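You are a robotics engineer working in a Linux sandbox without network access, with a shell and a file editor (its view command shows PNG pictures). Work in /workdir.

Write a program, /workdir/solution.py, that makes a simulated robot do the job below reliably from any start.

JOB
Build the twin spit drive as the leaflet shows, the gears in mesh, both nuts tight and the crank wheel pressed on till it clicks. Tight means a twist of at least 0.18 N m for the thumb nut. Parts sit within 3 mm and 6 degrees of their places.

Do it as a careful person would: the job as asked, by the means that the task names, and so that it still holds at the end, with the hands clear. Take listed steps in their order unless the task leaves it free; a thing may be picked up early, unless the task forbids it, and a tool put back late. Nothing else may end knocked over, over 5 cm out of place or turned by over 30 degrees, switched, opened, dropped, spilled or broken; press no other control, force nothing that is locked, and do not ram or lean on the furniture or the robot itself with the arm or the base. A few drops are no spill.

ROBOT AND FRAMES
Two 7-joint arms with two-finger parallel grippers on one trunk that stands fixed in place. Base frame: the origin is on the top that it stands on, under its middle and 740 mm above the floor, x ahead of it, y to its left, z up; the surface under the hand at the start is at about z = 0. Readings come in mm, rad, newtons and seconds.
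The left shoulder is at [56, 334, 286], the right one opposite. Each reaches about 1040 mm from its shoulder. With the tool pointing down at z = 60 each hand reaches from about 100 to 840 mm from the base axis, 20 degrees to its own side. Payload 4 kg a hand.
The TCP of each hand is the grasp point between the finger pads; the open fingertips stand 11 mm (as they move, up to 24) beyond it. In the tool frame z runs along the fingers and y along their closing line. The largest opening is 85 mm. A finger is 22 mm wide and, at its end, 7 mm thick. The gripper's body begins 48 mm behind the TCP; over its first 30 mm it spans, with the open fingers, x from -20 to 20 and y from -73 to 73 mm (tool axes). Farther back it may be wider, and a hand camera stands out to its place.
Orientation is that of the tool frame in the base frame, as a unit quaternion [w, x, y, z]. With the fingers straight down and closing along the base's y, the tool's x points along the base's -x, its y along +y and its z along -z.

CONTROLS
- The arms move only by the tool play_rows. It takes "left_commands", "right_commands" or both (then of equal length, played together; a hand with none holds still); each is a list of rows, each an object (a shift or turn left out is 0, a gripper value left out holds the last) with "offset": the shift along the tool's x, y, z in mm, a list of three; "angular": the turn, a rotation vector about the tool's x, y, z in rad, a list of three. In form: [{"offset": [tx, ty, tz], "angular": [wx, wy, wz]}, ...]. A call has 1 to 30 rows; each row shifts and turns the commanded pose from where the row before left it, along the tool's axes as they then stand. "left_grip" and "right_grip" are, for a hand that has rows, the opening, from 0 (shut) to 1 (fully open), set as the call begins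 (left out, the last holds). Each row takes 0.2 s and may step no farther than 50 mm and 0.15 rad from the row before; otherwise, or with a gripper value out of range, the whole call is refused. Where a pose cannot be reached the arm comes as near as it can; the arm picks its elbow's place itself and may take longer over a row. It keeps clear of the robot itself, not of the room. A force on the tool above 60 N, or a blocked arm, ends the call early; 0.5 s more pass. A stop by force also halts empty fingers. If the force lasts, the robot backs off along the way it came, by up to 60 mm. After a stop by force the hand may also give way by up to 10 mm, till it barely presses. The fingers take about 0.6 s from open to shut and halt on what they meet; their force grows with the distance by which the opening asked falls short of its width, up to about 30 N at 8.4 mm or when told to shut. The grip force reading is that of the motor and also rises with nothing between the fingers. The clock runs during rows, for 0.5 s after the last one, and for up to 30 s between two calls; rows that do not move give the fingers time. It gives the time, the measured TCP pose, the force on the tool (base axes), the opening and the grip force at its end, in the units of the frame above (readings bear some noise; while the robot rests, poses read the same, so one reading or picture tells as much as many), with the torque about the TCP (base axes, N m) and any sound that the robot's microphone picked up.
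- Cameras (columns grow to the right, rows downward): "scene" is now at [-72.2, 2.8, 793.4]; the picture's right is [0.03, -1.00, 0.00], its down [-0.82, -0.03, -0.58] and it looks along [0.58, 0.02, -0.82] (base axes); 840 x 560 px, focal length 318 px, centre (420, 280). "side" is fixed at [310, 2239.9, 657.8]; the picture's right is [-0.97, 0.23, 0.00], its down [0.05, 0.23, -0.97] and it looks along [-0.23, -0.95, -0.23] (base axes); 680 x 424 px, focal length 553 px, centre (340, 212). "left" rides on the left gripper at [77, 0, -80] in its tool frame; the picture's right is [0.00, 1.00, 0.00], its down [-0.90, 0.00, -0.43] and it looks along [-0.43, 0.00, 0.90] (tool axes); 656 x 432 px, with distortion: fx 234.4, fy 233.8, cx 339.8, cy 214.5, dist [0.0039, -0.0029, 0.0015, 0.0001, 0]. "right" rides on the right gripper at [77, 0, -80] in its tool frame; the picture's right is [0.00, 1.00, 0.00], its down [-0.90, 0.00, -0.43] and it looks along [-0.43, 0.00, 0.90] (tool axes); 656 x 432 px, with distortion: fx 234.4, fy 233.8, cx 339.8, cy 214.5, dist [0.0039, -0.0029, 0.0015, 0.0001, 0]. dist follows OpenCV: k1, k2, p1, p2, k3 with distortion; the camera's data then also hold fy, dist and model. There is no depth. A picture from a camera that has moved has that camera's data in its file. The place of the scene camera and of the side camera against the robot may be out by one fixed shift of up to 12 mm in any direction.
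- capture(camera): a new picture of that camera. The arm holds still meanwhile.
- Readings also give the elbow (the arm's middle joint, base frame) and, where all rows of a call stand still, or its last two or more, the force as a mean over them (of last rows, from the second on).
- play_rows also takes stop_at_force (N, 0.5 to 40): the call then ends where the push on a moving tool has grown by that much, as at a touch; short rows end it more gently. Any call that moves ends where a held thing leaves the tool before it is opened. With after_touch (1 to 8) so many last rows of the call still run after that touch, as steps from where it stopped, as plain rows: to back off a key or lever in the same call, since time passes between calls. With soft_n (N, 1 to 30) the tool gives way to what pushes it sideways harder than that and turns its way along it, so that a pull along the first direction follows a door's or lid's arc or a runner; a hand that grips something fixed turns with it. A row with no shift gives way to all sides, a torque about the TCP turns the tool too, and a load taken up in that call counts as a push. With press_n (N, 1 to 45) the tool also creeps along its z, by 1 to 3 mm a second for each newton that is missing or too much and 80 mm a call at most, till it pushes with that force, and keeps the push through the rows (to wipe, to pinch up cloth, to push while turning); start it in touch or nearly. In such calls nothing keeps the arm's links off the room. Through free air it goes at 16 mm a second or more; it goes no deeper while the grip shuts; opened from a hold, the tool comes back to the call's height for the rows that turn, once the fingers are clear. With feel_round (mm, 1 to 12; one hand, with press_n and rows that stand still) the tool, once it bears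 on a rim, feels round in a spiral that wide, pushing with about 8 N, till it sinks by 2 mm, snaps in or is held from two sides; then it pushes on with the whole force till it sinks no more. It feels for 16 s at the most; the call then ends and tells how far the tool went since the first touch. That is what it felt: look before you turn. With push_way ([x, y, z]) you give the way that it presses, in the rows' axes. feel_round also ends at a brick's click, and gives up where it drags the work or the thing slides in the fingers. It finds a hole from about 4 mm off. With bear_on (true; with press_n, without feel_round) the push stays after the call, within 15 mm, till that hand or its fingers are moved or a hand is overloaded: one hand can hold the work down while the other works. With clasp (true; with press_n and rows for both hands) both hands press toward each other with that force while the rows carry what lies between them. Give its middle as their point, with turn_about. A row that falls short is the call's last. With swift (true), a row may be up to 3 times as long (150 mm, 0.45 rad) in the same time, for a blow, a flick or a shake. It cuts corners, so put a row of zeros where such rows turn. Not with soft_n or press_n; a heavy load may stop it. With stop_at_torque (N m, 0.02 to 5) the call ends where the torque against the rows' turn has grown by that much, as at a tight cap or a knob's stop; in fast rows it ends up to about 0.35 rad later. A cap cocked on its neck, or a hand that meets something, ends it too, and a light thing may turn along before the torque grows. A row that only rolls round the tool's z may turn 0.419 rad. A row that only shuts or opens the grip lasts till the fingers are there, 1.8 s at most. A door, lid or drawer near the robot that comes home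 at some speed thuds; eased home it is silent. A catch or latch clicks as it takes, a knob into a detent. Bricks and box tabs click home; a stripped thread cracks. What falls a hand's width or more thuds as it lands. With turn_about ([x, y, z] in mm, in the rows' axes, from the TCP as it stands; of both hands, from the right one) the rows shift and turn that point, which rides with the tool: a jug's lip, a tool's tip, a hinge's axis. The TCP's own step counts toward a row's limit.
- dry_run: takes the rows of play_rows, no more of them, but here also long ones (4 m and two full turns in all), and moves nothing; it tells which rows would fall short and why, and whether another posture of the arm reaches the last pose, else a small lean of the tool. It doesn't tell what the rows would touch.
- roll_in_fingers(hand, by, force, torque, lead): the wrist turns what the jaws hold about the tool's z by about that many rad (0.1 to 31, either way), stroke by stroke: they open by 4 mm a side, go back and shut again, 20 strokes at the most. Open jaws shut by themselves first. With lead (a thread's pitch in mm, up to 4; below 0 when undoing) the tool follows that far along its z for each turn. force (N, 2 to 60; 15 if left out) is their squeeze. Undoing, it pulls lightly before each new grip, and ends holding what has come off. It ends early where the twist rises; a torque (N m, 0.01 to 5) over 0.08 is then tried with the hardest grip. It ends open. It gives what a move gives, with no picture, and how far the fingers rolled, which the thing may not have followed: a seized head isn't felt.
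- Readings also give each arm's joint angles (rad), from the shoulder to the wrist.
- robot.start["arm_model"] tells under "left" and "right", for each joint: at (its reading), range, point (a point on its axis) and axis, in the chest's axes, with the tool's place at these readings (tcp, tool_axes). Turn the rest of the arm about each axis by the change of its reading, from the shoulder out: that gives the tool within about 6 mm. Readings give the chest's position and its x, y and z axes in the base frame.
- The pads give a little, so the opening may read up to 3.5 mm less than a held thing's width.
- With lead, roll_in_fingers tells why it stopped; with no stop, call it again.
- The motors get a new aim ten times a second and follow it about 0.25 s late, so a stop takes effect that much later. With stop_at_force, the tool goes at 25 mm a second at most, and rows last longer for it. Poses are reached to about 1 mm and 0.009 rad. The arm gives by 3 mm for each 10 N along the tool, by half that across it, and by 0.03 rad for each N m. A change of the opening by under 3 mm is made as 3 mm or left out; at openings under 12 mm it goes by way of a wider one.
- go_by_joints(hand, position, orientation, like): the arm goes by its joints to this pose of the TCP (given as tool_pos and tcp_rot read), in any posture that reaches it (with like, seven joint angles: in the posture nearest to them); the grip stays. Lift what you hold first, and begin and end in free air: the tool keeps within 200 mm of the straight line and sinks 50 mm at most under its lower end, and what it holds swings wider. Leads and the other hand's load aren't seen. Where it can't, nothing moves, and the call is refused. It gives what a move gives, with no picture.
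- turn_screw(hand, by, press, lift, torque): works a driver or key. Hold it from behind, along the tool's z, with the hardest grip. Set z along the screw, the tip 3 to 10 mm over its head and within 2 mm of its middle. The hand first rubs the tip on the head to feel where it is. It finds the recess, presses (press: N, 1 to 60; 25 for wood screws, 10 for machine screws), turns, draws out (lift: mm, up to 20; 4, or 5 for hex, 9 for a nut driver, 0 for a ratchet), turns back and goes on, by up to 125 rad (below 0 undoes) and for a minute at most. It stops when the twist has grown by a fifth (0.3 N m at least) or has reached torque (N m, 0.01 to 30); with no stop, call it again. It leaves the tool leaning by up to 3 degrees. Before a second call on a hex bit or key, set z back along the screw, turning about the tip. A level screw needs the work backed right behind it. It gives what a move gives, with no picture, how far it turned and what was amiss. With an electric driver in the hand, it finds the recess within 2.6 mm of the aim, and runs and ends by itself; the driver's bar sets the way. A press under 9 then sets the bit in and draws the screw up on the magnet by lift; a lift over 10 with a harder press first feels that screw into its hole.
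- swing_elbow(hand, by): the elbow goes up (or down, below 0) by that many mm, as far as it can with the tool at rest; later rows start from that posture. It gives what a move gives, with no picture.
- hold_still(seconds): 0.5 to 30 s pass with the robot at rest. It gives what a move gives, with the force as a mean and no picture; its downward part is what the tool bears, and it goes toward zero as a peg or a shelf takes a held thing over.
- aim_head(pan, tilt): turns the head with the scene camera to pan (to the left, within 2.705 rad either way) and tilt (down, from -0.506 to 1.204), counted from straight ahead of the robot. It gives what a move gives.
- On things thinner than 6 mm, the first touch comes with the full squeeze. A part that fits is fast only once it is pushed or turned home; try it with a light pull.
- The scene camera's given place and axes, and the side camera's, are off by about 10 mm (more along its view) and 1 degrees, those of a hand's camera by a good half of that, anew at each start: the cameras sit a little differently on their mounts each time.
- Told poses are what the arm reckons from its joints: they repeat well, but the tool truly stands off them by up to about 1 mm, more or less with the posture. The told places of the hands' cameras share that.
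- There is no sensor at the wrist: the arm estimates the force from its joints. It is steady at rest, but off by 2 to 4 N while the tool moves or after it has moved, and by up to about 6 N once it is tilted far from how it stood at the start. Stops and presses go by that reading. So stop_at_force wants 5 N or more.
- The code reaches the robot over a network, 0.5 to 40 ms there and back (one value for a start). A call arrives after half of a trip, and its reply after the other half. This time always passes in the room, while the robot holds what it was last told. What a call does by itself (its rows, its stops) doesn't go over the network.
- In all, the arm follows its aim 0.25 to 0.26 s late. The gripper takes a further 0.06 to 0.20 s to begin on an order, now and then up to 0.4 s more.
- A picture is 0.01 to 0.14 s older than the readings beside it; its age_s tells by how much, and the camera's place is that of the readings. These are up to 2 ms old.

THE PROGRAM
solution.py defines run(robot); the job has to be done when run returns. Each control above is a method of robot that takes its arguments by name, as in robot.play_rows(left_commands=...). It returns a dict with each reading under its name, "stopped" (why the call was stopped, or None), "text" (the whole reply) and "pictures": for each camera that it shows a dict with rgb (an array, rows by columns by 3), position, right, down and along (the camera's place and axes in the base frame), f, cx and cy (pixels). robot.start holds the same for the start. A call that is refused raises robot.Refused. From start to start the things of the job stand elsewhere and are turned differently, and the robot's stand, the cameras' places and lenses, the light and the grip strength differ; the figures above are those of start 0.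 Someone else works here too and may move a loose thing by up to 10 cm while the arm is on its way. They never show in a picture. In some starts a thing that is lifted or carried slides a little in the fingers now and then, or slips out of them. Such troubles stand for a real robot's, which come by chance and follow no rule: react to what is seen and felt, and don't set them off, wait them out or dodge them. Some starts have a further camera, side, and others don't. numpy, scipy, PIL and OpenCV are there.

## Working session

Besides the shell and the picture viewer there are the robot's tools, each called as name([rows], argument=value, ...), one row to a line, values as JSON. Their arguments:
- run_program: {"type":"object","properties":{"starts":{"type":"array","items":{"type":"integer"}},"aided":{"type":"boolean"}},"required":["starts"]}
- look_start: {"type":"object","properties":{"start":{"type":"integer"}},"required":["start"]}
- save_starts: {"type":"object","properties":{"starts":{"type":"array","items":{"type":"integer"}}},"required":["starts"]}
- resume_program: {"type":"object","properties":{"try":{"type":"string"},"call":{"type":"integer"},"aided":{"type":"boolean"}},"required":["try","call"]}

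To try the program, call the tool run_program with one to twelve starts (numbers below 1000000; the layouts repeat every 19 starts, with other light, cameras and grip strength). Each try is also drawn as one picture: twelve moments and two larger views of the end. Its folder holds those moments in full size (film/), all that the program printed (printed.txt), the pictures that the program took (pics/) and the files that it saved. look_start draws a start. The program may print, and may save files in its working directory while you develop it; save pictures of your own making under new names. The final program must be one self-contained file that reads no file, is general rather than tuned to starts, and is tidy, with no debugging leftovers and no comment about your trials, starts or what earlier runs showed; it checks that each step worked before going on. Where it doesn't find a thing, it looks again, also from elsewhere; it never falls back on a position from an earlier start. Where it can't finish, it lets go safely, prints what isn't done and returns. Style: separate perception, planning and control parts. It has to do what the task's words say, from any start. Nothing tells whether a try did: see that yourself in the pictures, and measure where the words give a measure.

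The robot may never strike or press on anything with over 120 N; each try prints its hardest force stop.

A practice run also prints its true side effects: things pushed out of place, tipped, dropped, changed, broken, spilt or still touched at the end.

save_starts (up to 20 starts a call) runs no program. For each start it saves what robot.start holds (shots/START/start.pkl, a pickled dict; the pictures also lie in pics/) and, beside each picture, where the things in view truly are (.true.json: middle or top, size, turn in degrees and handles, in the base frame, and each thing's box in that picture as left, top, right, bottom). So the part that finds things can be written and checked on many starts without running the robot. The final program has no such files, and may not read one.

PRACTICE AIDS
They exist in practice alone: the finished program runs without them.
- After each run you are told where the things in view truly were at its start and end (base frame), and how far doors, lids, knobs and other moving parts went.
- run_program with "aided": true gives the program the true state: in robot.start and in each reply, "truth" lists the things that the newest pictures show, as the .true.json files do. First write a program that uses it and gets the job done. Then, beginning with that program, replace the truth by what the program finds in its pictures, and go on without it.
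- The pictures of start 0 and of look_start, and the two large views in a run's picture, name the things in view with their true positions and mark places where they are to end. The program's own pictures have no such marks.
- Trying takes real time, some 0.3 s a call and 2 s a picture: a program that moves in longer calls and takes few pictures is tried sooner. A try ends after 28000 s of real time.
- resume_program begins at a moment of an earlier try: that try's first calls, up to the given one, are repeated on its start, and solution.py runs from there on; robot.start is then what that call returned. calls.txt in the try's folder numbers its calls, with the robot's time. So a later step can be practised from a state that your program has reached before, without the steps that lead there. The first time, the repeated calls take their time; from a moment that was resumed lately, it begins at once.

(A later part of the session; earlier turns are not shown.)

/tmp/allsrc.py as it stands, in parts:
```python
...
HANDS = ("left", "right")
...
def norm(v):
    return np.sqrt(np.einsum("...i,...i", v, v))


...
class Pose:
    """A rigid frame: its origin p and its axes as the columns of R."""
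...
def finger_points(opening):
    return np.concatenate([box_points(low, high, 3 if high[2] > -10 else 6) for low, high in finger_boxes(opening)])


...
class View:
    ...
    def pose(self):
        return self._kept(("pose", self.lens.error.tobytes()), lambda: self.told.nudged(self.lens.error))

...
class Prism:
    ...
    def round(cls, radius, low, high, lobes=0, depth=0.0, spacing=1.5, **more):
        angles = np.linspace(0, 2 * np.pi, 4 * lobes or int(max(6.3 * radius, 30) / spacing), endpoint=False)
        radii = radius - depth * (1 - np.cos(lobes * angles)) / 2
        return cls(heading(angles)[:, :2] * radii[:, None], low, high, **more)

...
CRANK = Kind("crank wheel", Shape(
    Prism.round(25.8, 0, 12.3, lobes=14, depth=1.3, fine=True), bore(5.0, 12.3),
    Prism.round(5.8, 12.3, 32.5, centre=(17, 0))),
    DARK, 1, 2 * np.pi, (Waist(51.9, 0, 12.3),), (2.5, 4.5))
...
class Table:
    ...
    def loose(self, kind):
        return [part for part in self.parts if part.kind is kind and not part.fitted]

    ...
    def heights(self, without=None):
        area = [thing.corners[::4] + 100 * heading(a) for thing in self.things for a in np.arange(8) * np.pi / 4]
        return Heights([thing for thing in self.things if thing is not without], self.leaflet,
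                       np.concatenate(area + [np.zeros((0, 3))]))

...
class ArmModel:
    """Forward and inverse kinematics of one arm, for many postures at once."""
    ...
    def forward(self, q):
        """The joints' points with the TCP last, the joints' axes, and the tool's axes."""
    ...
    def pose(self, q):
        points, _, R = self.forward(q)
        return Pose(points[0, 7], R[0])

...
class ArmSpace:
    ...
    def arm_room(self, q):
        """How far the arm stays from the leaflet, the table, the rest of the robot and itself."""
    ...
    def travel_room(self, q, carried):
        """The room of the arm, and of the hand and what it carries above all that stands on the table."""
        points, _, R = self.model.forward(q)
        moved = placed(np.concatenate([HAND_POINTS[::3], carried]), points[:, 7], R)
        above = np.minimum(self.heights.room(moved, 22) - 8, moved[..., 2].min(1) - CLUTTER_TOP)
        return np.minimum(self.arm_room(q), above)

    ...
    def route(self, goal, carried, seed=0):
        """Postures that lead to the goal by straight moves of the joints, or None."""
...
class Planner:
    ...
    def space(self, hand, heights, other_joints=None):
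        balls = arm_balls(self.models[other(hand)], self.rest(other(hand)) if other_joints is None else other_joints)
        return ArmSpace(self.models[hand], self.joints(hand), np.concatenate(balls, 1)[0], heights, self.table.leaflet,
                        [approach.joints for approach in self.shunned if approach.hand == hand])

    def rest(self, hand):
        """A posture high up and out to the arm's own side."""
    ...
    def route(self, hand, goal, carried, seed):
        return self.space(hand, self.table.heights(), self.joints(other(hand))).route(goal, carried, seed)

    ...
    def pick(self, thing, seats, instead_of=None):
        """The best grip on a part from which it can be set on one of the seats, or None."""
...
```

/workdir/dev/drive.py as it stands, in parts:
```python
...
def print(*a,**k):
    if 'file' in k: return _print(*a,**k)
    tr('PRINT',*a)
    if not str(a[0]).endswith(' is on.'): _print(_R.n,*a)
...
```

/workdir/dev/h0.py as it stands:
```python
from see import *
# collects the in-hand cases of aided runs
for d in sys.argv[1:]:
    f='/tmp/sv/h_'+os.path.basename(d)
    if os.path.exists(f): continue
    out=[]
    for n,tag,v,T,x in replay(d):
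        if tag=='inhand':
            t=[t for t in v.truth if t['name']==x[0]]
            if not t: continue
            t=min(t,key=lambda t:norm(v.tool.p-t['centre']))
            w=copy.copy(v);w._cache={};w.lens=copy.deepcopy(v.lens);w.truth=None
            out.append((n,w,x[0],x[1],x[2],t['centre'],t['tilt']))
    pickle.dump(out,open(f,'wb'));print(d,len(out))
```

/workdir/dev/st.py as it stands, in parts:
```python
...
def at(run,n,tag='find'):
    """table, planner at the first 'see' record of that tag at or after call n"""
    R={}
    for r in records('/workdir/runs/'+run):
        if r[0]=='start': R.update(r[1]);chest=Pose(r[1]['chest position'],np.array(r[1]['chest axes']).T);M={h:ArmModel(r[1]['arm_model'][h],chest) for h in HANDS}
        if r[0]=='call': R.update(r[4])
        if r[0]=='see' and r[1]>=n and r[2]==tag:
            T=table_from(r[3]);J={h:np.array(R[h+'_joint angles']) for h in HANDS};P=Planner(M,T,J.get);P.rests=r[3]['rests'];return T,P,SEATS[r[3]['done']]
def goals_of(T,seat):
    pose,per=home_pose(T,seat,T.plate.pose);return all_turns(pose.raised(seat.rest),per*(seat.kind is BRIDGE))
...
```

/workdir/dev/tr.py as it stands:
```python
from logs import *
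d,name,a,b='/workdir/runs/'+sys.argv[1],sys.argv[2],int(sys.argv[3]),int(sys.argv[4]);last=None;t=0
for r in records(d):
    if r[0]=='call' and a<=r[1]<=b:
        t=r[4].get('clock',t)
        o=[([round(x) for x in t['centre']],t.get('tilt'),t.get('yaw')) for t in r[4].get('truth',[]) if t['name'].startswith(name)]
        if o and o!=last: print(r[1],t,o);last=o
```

```bash
cd /workdir/dev && for a in "016_start39 spit 60 100" "016_start39 crank 270 310" "016_start43 spacer 160 240" "018_start68 drive 30 60" "018_start68 spacer 135 170" "018_start68 thumb 222 260" "018_start70 spit 70 100" "018_start70 crank 280 310" "020_start92 spit 66 100" "020_start84 spacer 130 256"; do echo "== $a"; python tr.py $a | tail -3 | cut -c1-150; done; grep -h "PRINT" ../runs/017_*/trace.txt | grep -v "is on" | cut -c1-150; cat drops.py
```

```text
== 016_start39 spit 60 100
88 219.3 [([497, 196, 30], 0, -162.0), ([571, 225, 112], 0, 29.0), ([422, 175, 36], 0, 95.0), ([364, 427, 133], 0, 39.0)]
90 222.2 [([497, 196, 30], 0, -162.0), ([571, 223, 63], 0, 29.0), ([422, 175, 36], 0, 95.0), ([364, 427, 133], 0, 39.0)]
92 225.3 [([497, 196, 30], 0, -162.0), ([571, 225, 36], 0, 29.0), ([422, 175, 36], 0, 95.0), ([364, 427, 133], 0, 39.0)]
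== 016_start39 crank 270 310
273 891.3 [([867, 444, 105], 0, -13.0)]
274 894.6 [([719, 325, 136], 5, -54.0)]
275 896.1 [([644, 257, 13], 139, -38.0)]
== 016_start43 spacer 160 240
224 579.4 [([528, 162, 62], 37, 69.0), ([284, 171, 28], 0, -102.0)]
225 585.5 [([528, 162, 62], 37, 70.0), ([284, 171, 28], 0, -102.0)]
226 587.3 [([525, 162, 28], 0, 75.0), ([284, 171, 28], 0, -102.0)]
== 018_start68 drive 30 60
56 176.0 [([459, 47, 68], 0, 20.0)]
58 179.3 [([460, 46, 40], 0, 20.0)]
59 180.6 [([460, 46, 40], 0, 21.0)]
== 018_start68 spacer 135 170
160 380.7 [([616, 90, 9], 90, -67.0), ([521, 121, 9], 90, -150.0)]
169 424.7 [([615, 89, 9], 89, -67.0), ([521, 121, 9], 90, -150.0)]
170 426.8 [([611, 100, 96], 90, -67.0), ([521, 121, 9], 90, -150.0)]
== 018_start68 thumb 222 260
222 592.3 [([660, 276, 17], 0, -133.0), ([788, 347, 17], 0, 139.0)]
== 018_start70 spit 70 100
93 241.0 [([392, -171, 30], 0, 119.0), ([433, -238, 111], 0, 124.0), ([358, -100, 36], 0, -103.0), ([390, 111, 133], 0, -1.0)]
95 244.0 [([392, -171, 30], 0, 119.0), ([432, -237, 63], 0, 123.0), ([358, -100, 36], 0, -103.0), ([390, 111, 133], 0, -1.0)]
97 247.7 [([392, -171, 30], 0, 119.0), ([433, -238, 36], 0, 123.0), ([358, -100, 36], 0, -103.0), ([390, 111, 133], 0, -1.0)]
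== 018_start70 crank 280 310
302 979.5 [([395, -169, 89], 1, 177.0)]
304 981.9 [([396, -169, 71], 1, 177.0)]
305 983.6 [([396, -169, 70], 0, 177.0)]
== 020_start92 spit 66 100
91 235.5 [([488, 31, 30], 0, -20.0), ([412, 54, 111], 1, 90.0), ([560, 0, 36], 0, 132.0), ([180, 24, 133], 0, 86.0)]
93 238.5 [([488, 31, 30], 0, -20.0), ([412, 54, 64], 0, 90.0), ([560, 0, 36], 0, 132.0), ([180, 24, 133], 0, 86.0)]
95 241.7 [([488, 31, 30], 0, -20.0), ([413, 55, 36], 0, 90.0), ([560, 0, 36], 0, 132.0), ([180, 24, 133], 0, 86.0)]
== 020_start84 spacer 130 256
135 299.4 [([521, 407, 101], 0, 98.0), ([374, 24, 28], 0, -138.0)]
137 302.4 [([810, 156, -711], 7, 14.0), ([374, 24, 28], 0, -138.0)]
138 304.2 [([593, 74, -727], 180, -135.0), ([374, 24, 28], 0, -138.0)]
39 PRINT DROP drive gear [ 463. -156.  109.]
40 PRINT Trying again: the drive gear was dropped for the test.
58 PRINT DROP drive gear [ 475. -128.  115.]
59 PRINT Trying again: the drive gear was dropped for the test.
94 PRINT DROP spit gear [ 499. -116.  109.]
95 PRINT Trying again: the spit gear was dropped for the test.
130 PRINT DROP spit gear [524. -81. 106.]
131 PRINT Trying again: the spit gear was dropped for the test.
163 PRINT Trying again: the idler gear can't reach its place as it is held.
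179 PRINT Trying again: the idler gear can't reach its place as it is held.
189 PRINT Trying again: the idler gear is no longer where it was.
199 PRINT DROP idler gear [425. -21. 120.]
200 PRINT Trying again: the idler gear was dropped for the test.
235 PRINT DROP idler gear [456. -76. 101.]
236 PRINT Trying again: the idler gear was dropped for the test.
290 PRINT DROP spacer sleeve [462. 190. 120.]
291 PRINT Trying again: the spacer sleeve was dropped for the test.
301 PRINT Trying again: the spacer sleeve can't reach its place as it is held.
301 PRINT Trying again: the spacer sleeve can't reach its place as it is held.
301 PRINT Trying again: the spacer sleeve can't reach its place as it is held.
301 PRINT Trying again: the spacer sleeve can't reach its place as it is held.
301 PRINT Trying again: the spacer sleeve can't reach its place as it is held.
301 PRINT Trying again: the spacer sleeve can't reach its place as it is held.
301 PRINT Trying again: the spacer sleeve can't reach its place as it is held.
301 PRINT FAILED the spacer sleeve could not be fitted
323 PRINT DROP spacer sleeve [692. 396. 176.]
324 PRINT Trying again: the spacer sleeve was dropped for the test.
341 PRINT Trying again: no grip was found that brings the spacer sleeve to its place.
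363 PRINT Trying again: the spacer sleeve lies otherwise than it seemed.
392 PRINT DROP bearing bridge [461. 155. 101.]
393 PRINT Trying again: the bearing bridge was dropped for the test.
412 PRINT DROP bearing bridge [475.  20. 106.]
413 PRINT Trying again: the bearing bridge was dropped for the test.
451 PRINT DROP thumb nut [529. 289. 111.]
452 PRINT Trying again: the thumb nut was dropped for the test.
533 PRINT DROP thumb nut [651. 265.  98.]
534 PRINT Trying again: the thumb nut was dropped for the test.
614 PRINT Trying again: no thumb nut was found.
695 PRINT Trying again: no thumb nut was found.
775 PRINT Trying again: no thumb nut was found.
853 PRINT Trying again: no thumb nut was found.
931 PRINT Trying again: no thumb nut was found.
1011 PRINT Trying again: no thumb nut was found.
1089 PRINT Trying again: no thumb nut was found.
1089 PRINT FAILED the thumb nut could not be fitted
1101 PRINT DROP crank wheel [558. 207.  97.]
1102 PRINT Trying again: the crank wheel was dropped for the test.
1120 PRINT DROP crank wheel [551. 170. 119.]
1121 PRINT Trying again: the crank wheel was dropped for the test.
1148 PRINT The spit drive is built.
1148 PRINT real 6274 cpu 907 sim 3159.8
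36 PRINT DROP drive gear [484.  42. 113.]
37 PRINT Trying again: the drive gear was dropped for the test.
57 PRINT DROP drive gear [493.  84. 119.]
58 PRINT Trying again: the drive gear was dropped for the test.
93 PRINT DROP spit gear [443.   4. 118.]
94 PRINT Trying again: the spit gear was dropped for the test.
129 PRINT DROP spit gear [459.  76. 113.]
130 PRINT Trying again: the spit gear was dropped for the test.
164 PRINT DROP idler gear [544.  94. 104.]
165 PRINT Trying again: the idler gear was dropped for the test.
201 PRINT DROP idler gear [515. 130. 104.]
202 PRINT Trying again: the idler gear was dropped for the test.
237 PRINT DROP spacer sleeve [692. 186. 115.]
238 PRINT Trying again: the spacer sleeve was dropped for the test.
305 PRINT Trying again: no grip was found that brings the spacer sleeve to its place.
332 PRINT Trying again: no spacer sleeve was found.
361 PRINT Trying again: no spacer sleeve was found.
390 PRINT Trying again: no spacer sleeve was found.
419 PRINT Trying again: no spacer sleeve was found.
447 PRINT Trying again: no spacer sleeve was found.
476 PRINT Trying again: no spacer sleeve was found.
505 PRINT Trying again: no spacer sleeve was found.
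505 PRINT FAILED the spacer sleeve could not be fitted
517 PRINT DROP bearing bridge [614. 201. 117.]
518 PRINT Trying again: the bearing bridge was dropped for the test.
536 PRINT DROP bearing bridge [590. 179. 120.]
537 PRINT Trying again: the bearing bridge was dropped for the test.
574 PRINT DROP thumb nut [590.  23. 111.]
575 PRINT Trying again: the thumb nut was dropped for the test.
575 PRINT Trying again: no grip was found that brings the thumb nut to its place.
640 PRINT DROP thumb nut [519. 221. 136.]
641 PRINT Trying again: the thumb nut was dropped for the test.
679 PRINT DROP crank wheel [829. 385. 120.]
680 PRINT Trying again: the crank wheel was dropped for the test.
696 PRINT DROP crank wheel [702. 222. 108.]
697 PRINT Trying again: the crank wheel was dropped for the test.
722 PRINT The spit drive is built.
722 PRINT real 3694 cpu 542 sim 1961.3


# ---------------------------------------------------------------- drop test (development only)
_DROPS=2
_rng=None;_left={}
_travel=Arms.travel;_insert=Fitter.insert;_armed=[False]
def _ins(s,seat):
    _armed[0]=_left.setdefault(seat,_DROPS if seat.kind.count==1 else _DROPS-1+(seat.spot[0]>0)*0)>0;_armed[1:]=[seat]
    try: return _insert(s,seat)
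    finally: _armed[0]=False
Fitter.insert=_ins
def _tv(s,hand,joints,tool=None):
    global _rng
    if _armed[0] and s.load and s.load.hand==hand:
        _rng=_rng or np.random.default_rng(int(abs(s.table.plate.pose.p[0])*1000))
        _armed[0]=False;_left[_armed[1]]-=1
        route=s.planner.route(hand,joints,s.carried(hand),0)
        if route:
            q=[s.rig.joints(hand)]+route;u=_rng.random()*len(route);i=int(u)
            try:
                for leg in route[:i]+[q[i]+(u-i)*(q[i+1]-q[i])]: s.rig.swing(hand,leg)
            except Refusal: pass
            s.check_load()
            t=s.rig.tool(hand);s.rig.glide(hand,Pose(t.p+Z*_rng.uniform(5,25),turn(heading(_rng.uniform(0,7))*_rng.uniform(0,.25))@t.R))
            print('DROP',s.load.kind.name,s.held_part.centre.round())
            s.rig.grip(hand,s.load.width+14);s.drop('was dropped for the test')
    return _travel(s,hand,joints,tool)
Arms.travel=_tv
Finisher.tighten=lambda s,seat,nut:None
_fill2=Job.fill
def _f2(job,seat):
    try: return _fill2(job,seat)
    except Failure as m:
        print('FAILED',m)
        if job.arms.load: job.fitter.leave_below()
Job.fill=_f2
```

```bash
cd /workdir/dev && export OMP_NUM_THREADS=1 OPENBLAS_NUM_THREADS=1 && python -c "import mujoco" ; python r1.py && cat > q2.py <<'EOF'
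from logs import *
rows=pickle.load(open('/tmp/moves.pkl','rb'));np.set_printoptions(precision=0)
for r in rows:
    if not r['ok'] or not r['held'] or r['F']<10 or r['d'][:3]<'016' or r['held'][0][:3] not in('spa',) : continue
    M=ArmModel(r['am'][r['h']],r['chest']);q=np.linspace(r['q0'],r['got'],21);P,_,R=M.forward(q);h=Pose(*r['held'][1])
    c=P[:,7]+R@h.p;t=np.degrees(np.arccos(np.abs((R@h.axis)[:,2]).clip(0,1)));L=norm(np.diff(c,axis=0)).sum()
    if L<100: continue
    print(r['d'][9:],r['n'],'tilt',t[[0,5,10,15,20]],'z',c[[0,5,10,15,20],2],'len %.0f dt %.1f v %.0f'%(L,r['dt'],L/(r['dt']-.6)),'bulge %.0f'%norm(c[10]-(c[0]+c[20])/2),'dq %.1f'%np.abs(q[0]-q[-1]).max())
EOF
python q2.py | head -60
```

```text
2509 84 {None, 'it found no way there; nothing moved'}
39 138 tilt [1. 4. 4. 3. 1.] z [88. 78. 81. 88. 92.] len 448 dt 4.5 v 115 bulge 41 dq 1.1
39 156 tilt [89. 87. 83. 76. 67.] z [ 96.  93.  94.  98. 104.] len 115 dt 6.4 v 20 bulge 16 dq 1.8
43 128 tilt [1. 2. 3. 2. 1.] z [89. 79. 76. 81. 92.] len 258 dt 3.0 v 107 bulge 17 dq 0.6
43 146 tilt [88. 86. 80. 75. 70.] z [ 99.  89.  90. 100. 117.] len 210 dt 3.1 v 84 bulge 20 dq 0.6
43 147 tilt [70. 78. 85. 89. 90.] z [117. 110. 104.  98.  93.] len 158 dt 8.3 v 20 bulge 24 dq 1.2
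50 127 tilt [74. 65. 55. 45. 35.] z [96. 85. 79. 80. 88.] len 117 dt 3.1 v 47 bulge 16 dq 0.6
50 176 tilt [0. 1. 2. 1. 0.] z [87. 81. 80. 84. 93.] len 344 dt 4.1 v 98 bulge 21 dq 1.0
55 138 tilt [ 1. 11. 15. 11.  0.] z [88. 86. 87. 90. 92.] len 461 dt 11.2 v 43 bulge 64 dq 3.4
38 289 tilt [0. 0. 0. 0. 0.] z [90. 91. 91. 91. 91.] len 169 dt 3.1 v 67 bulge 8 dq 0.6
38 322 tilt [90. 90. 89. 87. 83.] z [ 97. 106. 120. 137. 157.] len 256 dt 3.0 v 107 bulge 14 dq 0.4
38 372 tilt [86. 78. 66. 49. 30.] z [ 96. 107. 113. 134. 191.] len 292 dt 6.5 v 50 bulge 101 dq 1.8
38 373 tilt [30. 22. 14.  7.  0.] z [191. 158. 132. 111.  92.] len 142 dt 2.8 v 65 bulge 14 dq 0.7
48 236 tilt [0. 0. 0. 0. 0.] z [91. 91. 92. 92. 93.] len 189 dt 2.6 v 95 bulge 8 dq 0.4
48 249 tilt [88. 88. 83. 77. 70.] z [ 99. 125. 149. 175. 203.] len 146 dt 2.6 v 73 bulge 14 dq 0.4
48 250 tilt [70. 53. 36. 18.  1.] z [203. 130.  87.  76.  92.] len 233 dt 3.4 v 83 bulge 66 dq 1.0
58 121 tilt [1. 3. 4. 3. 0.] z [91. 87. 86. 87. 92.] len 471 dt 4.6 v 118 bulge 78 dq 1.2
58 138 tilt [90. 80. 76. 81. 90.] z [ 97.  92.  90.  93. 101.] len 286 dt 11.9 v 25 bulge 15 dq 2.3
58 284 tilt [61. 47. 32. 16.  0.] z [106.  97.  92.  90.  92.] len 115 dt 3.7 v 37 bulge 14 dq 1.1
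60 136 tilt [0. 3. 4. 3. 0.] z [89. 88. 88. 89. 91.] len 247 dt 6.0 v 46 bulge 6 dq 1.6
60 153 tilt [1. 0. 0. 0. 0.] z [88. 92. 94. 94. 93.] len 270 dt 3.7 v 87 bulge 28 dq 1.0
64 138 tilt [90. 83. 73. 60. 46.] z [ 98. 107. 117. 136. 173.] len 319 dt 5.6 v 64 bulge 73 dq 0.9
64 139 tilt [46. 34. 22. 11.  0.] z [173. 133. 108.  95.  92.] len 129 dt 2.4 v 72 bulge 31 dq 0.6
68 139 tilt [0. 0. 0. 0. 1.] z [88. 91. 93. 94. 95.] len 129 dt 4.3 v 35 bulge 6 dq 0.9
68 156 tilt [90. 90. 90. 90. 90.] z [ 97.  98.  99. 100. 102.] len 168 dt 2.4 v 93 bulge 7 dq 0.5
68 172 tilt [89. 90. 90. 90. 90.] z [ 97.  98.  99. 100. 101.] len 264 dt 2.5 v 139 bulge 20 dq 0.5
68 205 tilt [89. 90. 90. 90. 90.] z [ 98.  98.  99. 100. 101.] len 205 dt 2.4 v 114 bulge 11 dq 0.4
68 224 tilt [90. 81. 71. 59. 46.] z [ 97.  83.  80.  88. 106.] len 151 dt 3.3 v 56 bulge 30 dq 0.7
68 247 tilt [90. 73. 59. 49. 44.] z [ 98. 109. 155. 230. 327.] len 347 dt 4.0 v 102 bulge 66 dq 0.9
68 248 tilt [44. 20.  3.  5.  0.] z [327. 288. 222. 142.  92.] len 429 dt 7.2 v 65 bulge 143 dq 1.6
68 265 tilt [0. 1. 1. 0. 0.] z [89. 93. 95. 95. 92.] len 213 dt 9.6 v 24 bulge 12 dq 3.0
68 282 tilt [90. 90. 90. 90. 90.] z [ 96.  97.  98.  99. 101.] len 250 dt 2.4 v 139 bulge 15 dq 0.5
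68 302 tilt [87. 83. 71. 52. 30.] z [ 95. 106. 111. 110. 105.] len 110 dt 8.5 v 14 bulge 25 dq 2.5
70 159 tilt [0. 1. 2. 1. 0.] z [88. 91. 92. 93. 93.] len 435 dt 4.3 v 118 bulge 42 dq 1.1
70 176 tilt [0. 0. 0. 0. 0.] z [88. 95. 96. 95. 92.] len 353 dt 4.6 v 88 bulge 51 dq 1.3
72 134 tilt [1. 0. 0. 0. 0.] z [90. 94. 96. 95. 92.] len 438 dt 7.2 v 66 bulge 65 dq 2.0
72 151 tilt [1. 1. 0. 0. 0.] z [89. 91. 92. 92. 91.] len 400 dt 4.1 v 114 bulge 47 dq 1.0
75 118 tilt [ 1.  5. 10. 12. 13.] z [ 90.  90.  93.  99. 108.] len 183 dt 4.5 v 47 bulge 13 dq 1.1
75 119 tilt [13. 13. 10.  6.  0.] z [108.  99.  93.  91.  91.] len 131 dt 4.1 v 37 bulge 8 dq 1.2
75 137 tilt [86. 87. 86. 77. 65.] z [101.  95.  89.  85.  82.] len 135 dt 7.3 v 20 bulge 6 dq 2.0
75 138 tilt [65. 51. 35. 18.  0.] z [82. 81. 82. 86. 92.] len 127 dt 6.5 v 22 bulge 6 dq 2.0
75 158 tilt [ 0.  4.  7. 13. 22.] z [ 85.  87. 110. 146. 185.] len 397 dt 5.7 v 78 bulge 56 dq 0.9
75 159 tilt [22. 24. 32. 44. 61.] z [185. 308. 466. 645. 823.] len 706 dt 4.6 v 176 bulge 97 dq 0.8
75 160 tilt [61. 60. 68. 79. 89.] z [823. 655. 487. 335. 210.] len 675 dt 12.5 v 57 bulge 94 dq 1.2
75 161 tilt [89. 89. 89. 89. 90.] z [210. 176. 146. 121. 101.] len 211 dt 2.0 v 151 bulge 10 dq 0.4
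75 199 tilt [89. 89. 75. 58. 45.] z [100. 226. 378. 514. 591.] len 550 dt 26.1 v 22 bulge 97 dq 1.4
75 200 tilt [45. 37. 29. 21. 11.] z [591. 583. 544. 480. 400.] len 230 dt 4.9 v 54 bulge 53 dq 1.6
75 201 tilt [11.  8.  5.  2.  0.] z [400. 332. 257. 176.  92.] len 418 dt 2.4 v 232 bulge 37 dq 0.6
75 221 tilt [ 0. 18. 34. 47. 58.] z [ 84. 280. 478. 639. 730.] len 800 dt 3.9 v 242 bulge 154 dq 1.1
75 222 tilt [58. 60. 66. 73. 81.] z [730. 771. 813. 852. 882.] len 452 dt 7.9 v 62 bulge 98 dq 0.8
75 223 tilt [81. 89. 80. 70. 61.] z [ 882.  943.  999. 1050. 1094.] len 312 dt 3.3 v 116 bulge 27 dq 0.5
75 224 tilt [61. 87. 68. 45. 27.] z [1094. 1055.  997.  922.  833.] len 678 dt 15.0 v 47 bulge 149 dq 1.4
75 225 tilt [27. 28. 44. 65. 83.] z [833. 737. 632. 519. 397.] len 511 dt 4.6 v 128 bulge 69 dq 0.8
75 226 tilt [83. 89. 85. 85. 90.] z [397. 318. 240. 167. 101.] len 511 dt 3.9 v 155 bulge 61 dq 0.7
75 242 tilt [89. 90. 79. 60. 36.] z [ 98. 106. 108. 105. 100.] len 168 dt 8.6 v 21 bulge 67 dq 2.3
75 243 tilt [36. 27. 19.  9.  0.] z [100.  98.  96.  94.  92.] len 111 dt 2.8 v 51 bulge 5 dq 0.7
71 119 tilt [0. 0. 0. 0. 0.] z [88. 89. 90. 91. 92.] len 199 dt 1.9 v 153 bulge 8 dq 0.3
71 137 tilt [0. 1. 2. 1. 0.] z [88. 82. 81. 84. 92.] len 372 dt 12.0 v 33 bulge 24 dq 3.8
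75 128 tilt [ 0.  5. 10. 12. 13.] z [ 89.  90.  93.  99. 107.] len 182 dt 4.6 v 46 bulge 13 dq 1.1
75 129 tilt [13. 12. 10.  6.  0.] z [107.  99.  94.  92.  93.] len 131 dt 4.0 v 38 bulge 8 dq 1.1
75 147 tilt [90. 90. 90. 90. 90.] z [ 98.  99.  99. 100. 102.] len 319 dt 2.5 v 168 bulge 23 dq 0.5
```

```bash
cd /workdir && awk '$1>=284&&$1<=296' runs/020_start88/trace.txt | cut -c1-200; echo; awk '$1>=139&&$1<=162' runs/020_start88/trace.txt | cut -c1-170;  echo; awk '$1>=146&&$1<=166' runs/020_start87/trace.txt | cut -c1-170
```

```text
284   . play l {n: 2} [460.6, 302.6, 77.3] F [-0.3, 0.6, 0.2] w 26.8 t 955.7  
285   . play l {n: 2} [460.7, 302.7, 77.3] F [0.2, 0.1, 0.6] w 26.8 t 956.6  
286   . play l {n: 2} [460.8, 302.8, 77.3] F [0.2, 0.3, 0.4] w 26.8 t 957.5  
287   . play l {n: 1, grip: 0.48} [460.7, 302.8, 77.2] F [0.2, 0.4, 0.3] w 41.2 t 958.6  
288   . play l {n: 4} [460.3, 302.9, 110.6] F [-0.4, 0.8, -1.2] w 40.9 t 959.9  
288 PRINT The thumb nut is on.
288 === step 10 crank wheel t 959.9 real 2011
288 plan pick crank wheel right [-23.04 184.92  33.16] tilt0 open70 c4.3 pitch0 1s
289   . go_b l  [330.2, 559.6, 369.6] F [-0.4, 0.0, -0.7] w 41.2 t 968.3  
290   . play r {n: 1, grip: 0.82} [330.4, -559.4, 369.5] F [-0.4, -1.8, -0.5] w 69.7 t 969.4  
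290 PRINT Trying again: the right arm finds no way.
290 plan pick crank wheel right [-23.04 184.92  33.16] tilt0 open70 c4.3 pitch0 1s
290 PRINT Trying again: the right arm finds no way.
290 plan pick crank wheel right [-23.04 184.92  33.16] tilt0 open70 c4.3 pitch0 1s
291   . go_b r  [165.2, -109.1, 345.2] F [0.2, -2.3, -0.4] w 70.0 t 981.2  
292   . go_b r  [-23.3, 185.5, 114.7] F [-0.3, -1.6, -1.0] w 69.7 t 985.5  
293 follow crank wheel [-23.42 183.94  10.  ] t0.0 y12.7 L0.60
294   . play r {n: 4, stop_at_force: 8} [-24.1, 183.9, 68.8] F [-2.4, -1.7, 0.6] w 69.7 t 988.0  
294 gap -0.0
295 follow crank wheel [-23.6  184.02  10.  ] t0.0 y12.9 L0.56
296   . play r {n: 10, stop_at_force: 8} [-23.1, 184.2, 33.2] F [0.2, -2.0, 0.1] w 69.7 t 990.6  
296 gap 0.0

139 plate [ 0.1   0.25 -0.42] 0.02 
139 on_post spacer sleeve [-0.22  0.17  0.31] t0.3 L0.49
139 PRINT The spacer sleeve is on.
139 === step 6 spacer sleeve t 320.7 real 794
139 plan pick spacer sleeve left [236.15 232.89  30.84] tilt36 open36 c13.4 pitch55 1s
140   . go_b r  [647.4, -185.1, 465.0] F [-1.8, 0.4, -0.7] w 30.4 t 325.2  
141   . go_b r  [330.5, -559.3, 369.7] F [-1.2, 0.2, -1.0] w 30.4 t 329.3  
142   . play l {n: 1, grip: 0.42} [330.1, 560.2, 369.9] F [1.8, -1.0, -1.1] w 36.0 t 330.2  
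143   . go_b l  [235.7, 242.7, 122.6] F [1.6, 1.6, 0.8] w 36.0 t 332.9  
144 follow spacer sleeve [236.09 231.27   8.84] t90.0 y90.0 L0.46
145   . play l {n: 6, stop_at_force: 8} [241.5, 237.3, 53.9] F [-1.6, 0.0, 1.6] w 36.0 t 336.2  
145 gap 0.2
146 follow spacer sleeve [237.33 231.27   8.84] t90.0 y90.1 L0.48
147   . play l {n: 7, stop_at_force: 8} [242.2, 233.0, 31.4] F [-1.7, 0.7, 1.1] w 36.0 t 338.2  
147 gap 0.6
148   . play l {n: 1, grip: 0.0} [242.3, 233.0, 31.3] F [-1.7, 0.8, 1.1] w 17.6 t 339.4  
149   . play l {n: 8} [241.6, 243.4, 119.1] F [-0.6, 0.2, -1.5] w 17.6 t 341.4  
150 inhand spacer sleeve [-11.73   0.    35.59] -> [-13.04  -0.05  37.18] pitch 55.2->54.3 roll 0.4 a0.62
150 plan place left [478.7  316.44  47.29] tilt54 open30 c7.6
151   . go_b l  [479.2, 315.7, 124.5] F [-2.7, -0.2, -0.9] w 17.6 t 351.0  
152 inhand spacer sleeve [-13.04  -0.05  37.18] -> [-12.66  -0.11  36.95] pitch 54.3->53.5 roll 0.4 a0.75
152 plate [ 0.9   0.47 -0.73] 0.03 
153   . play l {n: 4, stop_at_force: 8} [479.0, 317.1, 98.0] F [-1.8, -0.1, 0.1] w 17.6 t 352.8  
153 gap -0.4
154 inhand spacer sleeve [-12.66  -0.11  36.95] -> [-10.45   0.15  43.04] pitch 53.5->40.7 roll 0.0 a0.92
154 plate [ 0.57  0.1  -0.37] 0.07 
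155   . play l {n: 19, stop_at_force: 8} [476.8, 314.8, 98.7] F [-1.6, 0.9, -0.1] w 17.6 t 354.8 stopped in row 6 (left hand): the force on the tool changed by as much as
155 gap 44.6
156   . play l {n: 28, press_n: 6} [477.2, 314.5, 98.5] F [-2.7, 0.6, 6.2] w 17.6 t 360.9  
157   . play l {n: 28, press_n: 6} [477.1, 314.6, 98.0] F [-1.9, 0.1, 6.5] w 17.6 t 367.0  
158   . play l {n: 28, press_n: 6} [476.8, 315.1, 70.7] F [-1.0, 1.6, 0.7] w 17.3 t 373.1  
159   . play l {n: 28, press_n: 6} [477.1, 315.3, 52.5] F [-1.7, 0.7, 5.6] w 17.3 t 379.2  
160   . play l {n: 1, grip: 0.35} [477.0, 315.4, 52.4] F [-1.3, 0.5, 0.3] w 30.1 t 380.6  
161   . play l {n: 6} [477.0, 314.1, 109.4] F [-0.5, 0.3, -1.0] w 30.1 t 382.2  
162 plate [ 0.36  0.02 -0.54] 0.0 
162 on_post spacer sleeve [ 0.08 -0.04  0.35] t0.3 L0.30
162 PRINT The spacer sleeve is on.
162 === step 7 bearing bridge t 382.2 real 924
162 plan pick bearing bridge right [ 76.92 100.86  38.22] tilt0 open60 c5.1 pitch0 0s

146 follow spacer sleeve [390.89 -36.34   8.85] t90.0 y43.9 L0.54
146 plan pick spacer sleeve right [394.44 -42.51  28.72] tilt45 open36 c13.6 pitch45 1s
147   . go_b l  [329.9, 560.5, 369.9] F [0.5, -2.4, 1.7] w 30.4 t 340.1  
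148   . play r {n: 1, grip: 0.42} [329.8, -559.7, 370.0] F [-0.5, 0.0, -0.7] w 36.4 t 341.4  
149   . go_b r  [389.0, -48.2, 120.3] F [-1.1, 2.7, 1.4] w 36.4 t 348.8  
150 follow spacer sleeve [391.18 -36.53   8.84] t90.0 y44.0 L0.63
151   . play r {n: 6, stop_at_force: 8} [392.6, -44.2, 51.4] F [-1.0, 1.9, 2.4] w 36.4 t 352.2  
151 gap -0.1
152 follow spacer sleeve [391.18 -36.53   8.84] t90.0 y44.0 L0.00
152 PRINT Trying again: the spacer sleeve is no longer where it was.
153   . play r {n: 6} [388.7, -48.2, 113.0] F [0.2, 3.5, 1.0] w 36.4 t 354.7  
154   . go_b r  [329.9, -559.8, 369.7] F [-1.2, -0.2, 0.6] w 36.4 t 362.1  
155   . play l {n: 1, grip: 1.0} [330.0, 559.8, 369.9] F [0.5, -2.0, 1.7] w 85.2 t 363.2  
156   . go_b l  [382.4, 93.8, 269.1] F [-0.1, -1.8, 1.1] w 85.2 t 366.9  
158   . go_b l  [329.8, 560.6, 370.0] F [0.0, -2.6, -0.4] w 85.2 t 371.3  
159   . play r {n: 1, grip: 1.0} [330.0, -559.8, 369.7] F [-1.1, -0.2, 0.6] w 84.8 t 372.4  
160   . go_b r  [382.6, -218.5, 221.7] F [0.2, 2.1, 1.0] w 84.8 t 375.3  
161 find spacer sleeve 2 ['[422.78 -66.06   8.84] t90.0 y45.2'] 2s
162   . go_b r  [509.3, -132.2, 122.4] F [0.2, 0.4, 1.2] w 84.8 t 381.6  
163 find spacer sleeve 3 ['[422.65 -65.98   8.85] t90.0 y44.2'] 1s
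163 plan pick spacer sleeve right [416.74 -62.1   28.74] tilt45 open36 c12.7 pitch45 1s
164   . play r {n: 1, grip: 0.42} [509.1, -132.3, 122.5] F [0.1, 0.5, 1.2] w 36.0 t 385.3  
165   . go_b r  [411.3, -67.6, 120.4] F [0.0, -2.1, 0.3] w 36.0 t 388.9  
166 follow spacer sleeve [421.79 -65.48   8.82] t90.0 y44.2 L0.54
```

```bash
cd /workdir/dev && export OMP_NUM_THREADS=1 OPENBLAS_NUM_THREADS=1 && python tr.py 020_start88 spacer 149 162 | cut -c1-110; cat > q3.py <<'EOF'
from st import *
T,P,seat=at('020_start88',288,'on_post') if 0 else at('020_start88',293,'follow')
J={h:P.rest(h) for h in HANDS};P.joints=J.get
th=T.loose(CRANK)[0];a=P.pick(th,goals_of(T,seat));print(a.hand,a.joints,J['right'])
c=finger_points(70)[::9]
for seed in range(12):
    t=time.time();r=P.route('right',a.joints,c,seed);print(seed,r and [P.models['right'].pose(q).p.round() for q in r],round(time.time()-t,1))
S=P.space('right',T.heights(),J['left']);q=np.linspace(J['right'],a.joints,12);print(S.travel_room(q,c).round(),S.arm_room(q).round(),P.models['right'].forward(q)[0][:,7].round())
EOF
python q3.py
```

```text
149 341.4 [([329, 93, 28], 0, 3.0), ([222, 241, 96], 89, -90.0)]
151 351.0 [([329, 93, 28], 0, 3.0), ([461, 302, 105], 1, -171.0)]
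153 352.8 [([329, 93, 28], 0, 3.0), ([462, 303, 78], 2, -171.0)]
155 354.8 [([329, 93, 28], 0, 3.0), ([463, 304, 74], 14, -172.0)]
156 360.9 [([329, 93, 28], 0, 3.0), ([463, 304, 74], 12, -172.0)]
157 367.0 [([329, 93, 28], 0, 3.0), ([462, 303, 73], 8, -171.0)]
158 373.1 [([329, 93, 28], 0, 3.0), ([461, 303, 46], 3, -170.0)]
159 379.2 [([329, 93, 28], 0, 3.0), ([461, 303, 28], 3, -169.0)]
160 380.6 [([329, 93, 28], 0, 3.0), ([462, 303, 28], 0, -170.0)]
right [-2.034 -0.99   1.989  1.542  0.94   1.242  0.949] [ 0.413  0.215  1.395  1.58  -0.212  1.525  1.774]
0 None 0.4
1 None 0.4
2 None 0.4
3 None 0.4
4 None 0.3
5 None 0.3
6 None 0.3
7 None 0.3
8 None 0.3
9 None 0.3
10 None 0.3
11 None 0.3
[ 203.  207.  210.  102.  -17. -109. -165. -178. -147.  -83.  -34.   29.] [ 203.  207.  210.  102.  -17. -109. -165. -178. -147.  -83.  -34.   51.] [[ 330. -560.  370.]
 [ 220. -644.  388.]
 [  85. -685.  398.]
 [ -58. -676.  399.]
 [-191. -619.  391.]
 [-297. -518.  374.]
 [-364. -385.  349.]
 [-382. -237.  315.]
 [-351.  -91.  274.]
 [-273.   36.  226.]
 [-160.  131.  172.]
 [ -23.  184.  115.]]
```

```bash
cd /workdir/dev && export OMP_NUM_THREADS=1 OPENBLAS_NUM_THREADS=1 && (python h0.py ../runs/020_start{71,75,77,78,80,83} >/dev/null & python h0.py ../runs/020_start{84,85,87,88,92,93} > /dev/null; wait); python h1.py 0 | cut -c1-100 | awk '{k=$1" "$3$4; if(k!=p)print; p=k}' | head -70
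```

```text
013_start21 184  bearin tool err [ 3.3  0.5 -1.5] tilt 0 0 a 0.00 pitch 0
013_start25 245 * thumb  tool err [-0.3  0.2 -0.3] tilt 48 40 a 0.00 pitch 12
013_start25 247  thumb  tool err [-0.9 -0.5 -0. ] tilt 6 2 a 0.00 pitch 12
014_start8 72  bearin tool err [ 3.1 -0.3 -1.4] tilt 0 0 a 0.00 pitch 0
015_start9 72 * bearin tool err [ 3.6 -0.2 -1.9] tilt 0 0 a 0.00 pitch 0
015_start9 74  bearin tool err [ 2.9 -0.4 -1.6] tilt 0 0 a 0.00 pitch 0
016_start39 178 * bearin tool err [ 3.6 -0.2 -2.6] tilt 0 0 a 0.00 pitch -12
016_start39 180  bearin tool err [ 3.2 -0.9 -4.9] tilt 2 3 a 0.00 pitch -12
016_start50 194 * bearin tool err [ 2.6  0.  -2.1] tilt 0 0 a 0.00 pitch 0
016_start50 198  bearin tool err [ 2.4 -0.6 -2.8] tilt 0 0 a 0.00 pitch 0
017_start38 288 * spacer tool err [ 2.  -1.8  1.8] tilt 0 0 a 0.00 pitch 0
017_start48 54 * drive  tool err [ -0.4  -1.7 -15. ] tilt 0 1 a 0.00 pitch 0
017_start48 76  drive  tool err [ 3.4 -0.5  1.2] tilt 0 0 a 0.00 pitch 0
017_start48 146 * spit g tool err [ 2.2 -1.   2.3] tilt 19 18 a 0.00 pitch 0
017_start48 148  spit g tool err [ 2.6 -0.2  1.9] tilt 1 0 a 0.00 pitch 0
017_start48 174 * idler  tool err [2.4 1.3 2.4] tilt 0 0 a 0.00 pitch 0
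017_start48 176  idler  tool err [2.9 0.1 1.9] tilt 0 1 a 0.00 pitch 0
017_start48 218 * idler  tool err [ 2.5 -0.7  2.5] tilt 0 0 a 0.00 pitch 0
017_start48 220  idler  tool err [ 3.1 -0.4  2.3] tilt 1 1 a 0.00 pitch 0
017_start48 235 * spacer tool err [ 1.4 -1.2  3.1] tilt 0 0 a 0.00 pitch 0
017_start48 515 * bearin tool err [ 3.7 -1.8 -2. ] tilt 0 0 a 0.00 pitch 0
017_start48 595 * thumb  tool err [-0.9 -0.7  2.8] tilt 0 22 a 0.00 pitch 24
017_start48 597  thumb  tool err [-1.3 -0.9  1.9] tilt 9 13 a 0.00 pitch 24
017_start48 620 * thumb  tool err [-2.2 -1.8 -1.8] tilt 180 179 a 0.00 pitch -60
017_start48 661  thumb  tool err [ 4.3 -1.6 -1.7] tilt 1 1 a 0.00 pitch -36
018_start64 157 * bearin tool err [ 3.  -0.6 -1.3] tilt 0 0 a 0.00 pitch 0
018_start64 159  bearin tool err [ 3.2 -0.4 -2.1] tilt 1 1 a 0.00 pitch 0
018_start68 70 * spit g tool err [ -0.2  -1.2 -20.5] tilt 0 2 a 0.00 pitch 0
018_start68 73  spit g tool err [  0.   -0.8 -21.1] tilt 1 2 a 0.00 pitch 0
018_start68 321 * bearin tool err [ 2.9 -0.8 -1.8] tilt 0 0 a 0.00 pitch 0
018_start68 325  bearin tool err [ 3.3 -0.  -1.8] tilt 0 0 a 0.00 pitch 0
018_start70 55 * spit g tool err [ -4.2  -0.1 -16.2] tilt 0 2 a 0.00 pitch -12
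018_start70 58  spit g tool err [ -3.8  -0.7 -16.2] tilt 1 1 a 0.00 pitch -12
018_start72 226  thumb  tool err [1.1 0.7 0.6] tilt 11 7 a 0.00 pitch 36
018_start75 162  spacer tool err [0.2 1.4 0.4] tilt 85 100 a 0.00 pitch -45
018_start75 261 * bearin tool err [ 2.9  0.7 -1.6] tilt 0 0 a 0.00 pitch 0
018_start75 263  bearin tool err [ 3.5  0.1 -1.2] tilt 0 0 a 0.00 pitch 0
020_start71 103  idler  tool err [ 0.1 -0.9  3.5] tilt 0 0 a 0.00 pitch 0
020_start71 157  bearin tool err [ 3.7  0.5 -1.7] tilt 1 1 a 0.00 pitch 0
020_start75 163 * spacer tool err [ 2.7  0.3 -2.6] tilt 91 90 a 0.00 pitch 45
020_start75 166  spacer tool err [ 2.6 -0.9 -2.3] tilt 1 1 a 0.00 pitch 45
020_start75 186 * bearin tool err [ 3.3  1.  -1.8] tilt 0 0 a 0.00 pitch 0
020_start75 188  bearin tool err [ 3.  -0.4 -1.8] tilt 0 0 a 0.00 pitch 0
020_start77 134 * spacer tool err [ 3.1  0.1 -1.1] tilt 90 90 a 0.00 pitch 55
020_start77 156 * bearin tool err [ 4.1  0.2 -2.1] tilt 0 0 a 0.00 pitch 0
020_start77 158  bearin tool err [ 4.3  0.6 -2.7] tilt 0 0 a 0.00 pitch 0
020_start78 160 * bearin tool err [ 3.   0.5 -1.8] tilt 0 0 a 0.00 pitch 0
020_start78 162  bearin tool err [ 2.5  0.9 -2.2] tilt 1 0 a 0.00 pitch 0
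020_start85 162  bearin tool err [ 2.  -0.3 -7.6] tilt 1 0 a 0.00 pitch 12
020_start88 79 * spit g tool err [-1.9  0.   2.8] tilt 0 0 a 0.00 pitch 12
020_start88 177  bearin tool err [ 1.5 -0.9 -2.9] tilt 0 0 a 0.00 pitch 0
020_start92 175 * bearin tool err [ 3.8  1.8 -1.5] tilt 0 0 a 0.00 pitch 0
bearing bridge 94 median [ 1.9  0.  -1.6  0.2] sd [1.3 0.6 1.5 0.5]
crank wheel 78 median [0. 0. 0. 0.] sd [0.  0.  0.  0.7]
drive gear 85 median [-0.2 -0.1  1.1  0.2] sd [1.  0.5 1.8 0.3]
idler gear 172 median [ 0.   0.1  1.8 -0.1] sd [0.9 0.6 0.6 0.6]
spacer sleeve 243 median [0.6 0.1 0.6 0.1] sd [1.  0.6 0.9 0.6]
spit gear 167 median [-0.2 -0.1  1.7  0.2] sd [1.  0.6 3.8 0.4]
thumb nut 172 median [ 0.3  0.   0.5 -0.2] sd [1.1 0.7 0.7 2.7]
1
```

```bash
cd /workdir/dev && export OMP_NUM_THREADS=1 OPENBLAS_NUM_THREADS=1 && cat see.py see2.py | head -60; python see2.py ../runs/020_start88 150 152 154
```

```text
from logs import *
def replay(d):
    """yields (n, tag, view, table, extra) for each fit that the run made"""
    L={};R={};views=[];truth={}
    for r in records(d):
        if r[0]=='start':
            R.update(r[1]);L=L or {c:Lens() for c in r[1]['pictures']}
        elif r[0]=='call':
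            R.update(r[4])
            if r[2]=='capture':
                c=r[3]['camera'];v=View(r[4]['pictures'][c],L[c],R.get(c+'_grip_width'));v.cam=c;v.n=r[1];v.truth=r[4].get('truth',[]);views=views[-5:]+[v]
        elif r[0]=='see':
            st=r[3];T=Table();th=[Thing(KINDS[n] if n!='plate' else PLATE,Pose(p,Q),f) for n,p,Q,f in st['things']]
            T.plate,T.boards,T.parts=th[0],th[1:3],th[3:];T.leaflet=Pose(*st['leaflet'])
            for c,(e,cal,w) in st['lenses'].items(): L[c].error,L[c].calibrated,L[c].woods=e,cal,list(w)
            T.views=views;T.R=R
            yield r[1],r[2],views[-1],T,r[4:]
def thing(t): return Thing(KINDS[t[0]],Pose(t[1],t[2]),t[3])
def picture(n,tag,v,T,x,out=320):
    if tag=='inhand': k=KINDS[x[0]];th=Thing(k,v.tool@Pose(*x[2]))
    elif tag=='find': return None
    else: th=thing(x[0])
    return label(draw(v,[(th.kind.shape,th.pose,(255,0,255))],th.centre,min(150,th.kind.radius*1.3+14),out),f'{n} {tag}')
if __name__=='__main__':
    want=list(map(int,sys.argv[2:]));ims=[]
    for n,tag,v,T,x in replay(sys.argv[1]):
        if n>max(want): break
        if n in want:
            if tag=='find':
                if x[1]: ims+=[label(draw(w,[(p.kind.shape,p.pose,(255,0,255)) for p in T.parts],None,out=1,gamma=.9),f'{w.n} find') for w in T.views[-x[1]:]];want.remove(n);want.append(-1)
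            else: ims.append(picture(n,tag,v,T,x))
    sheet(ims,min(len(ims),2 if ims[0].shape[1]>400 else 4))
from see import *
want=list(map(int,sys.argv[2:]));ims=[]
for n,tag,v,T,x in replay(sys.argv[1]):
    if n>max(want): break
    if n in want and tag=='inhand':
        k=KINDS[x[0]];th=Thing(k,v.tool@Pose(*x[2]));pl=T.follow_plate(v,[th])
        ims.append(label(draw(v,[(k.shape,th.pose,(255,0,255)),(PLATE.shape,pl,(0,255,255))],None,out=1),n))
sheet(ims,2)
```

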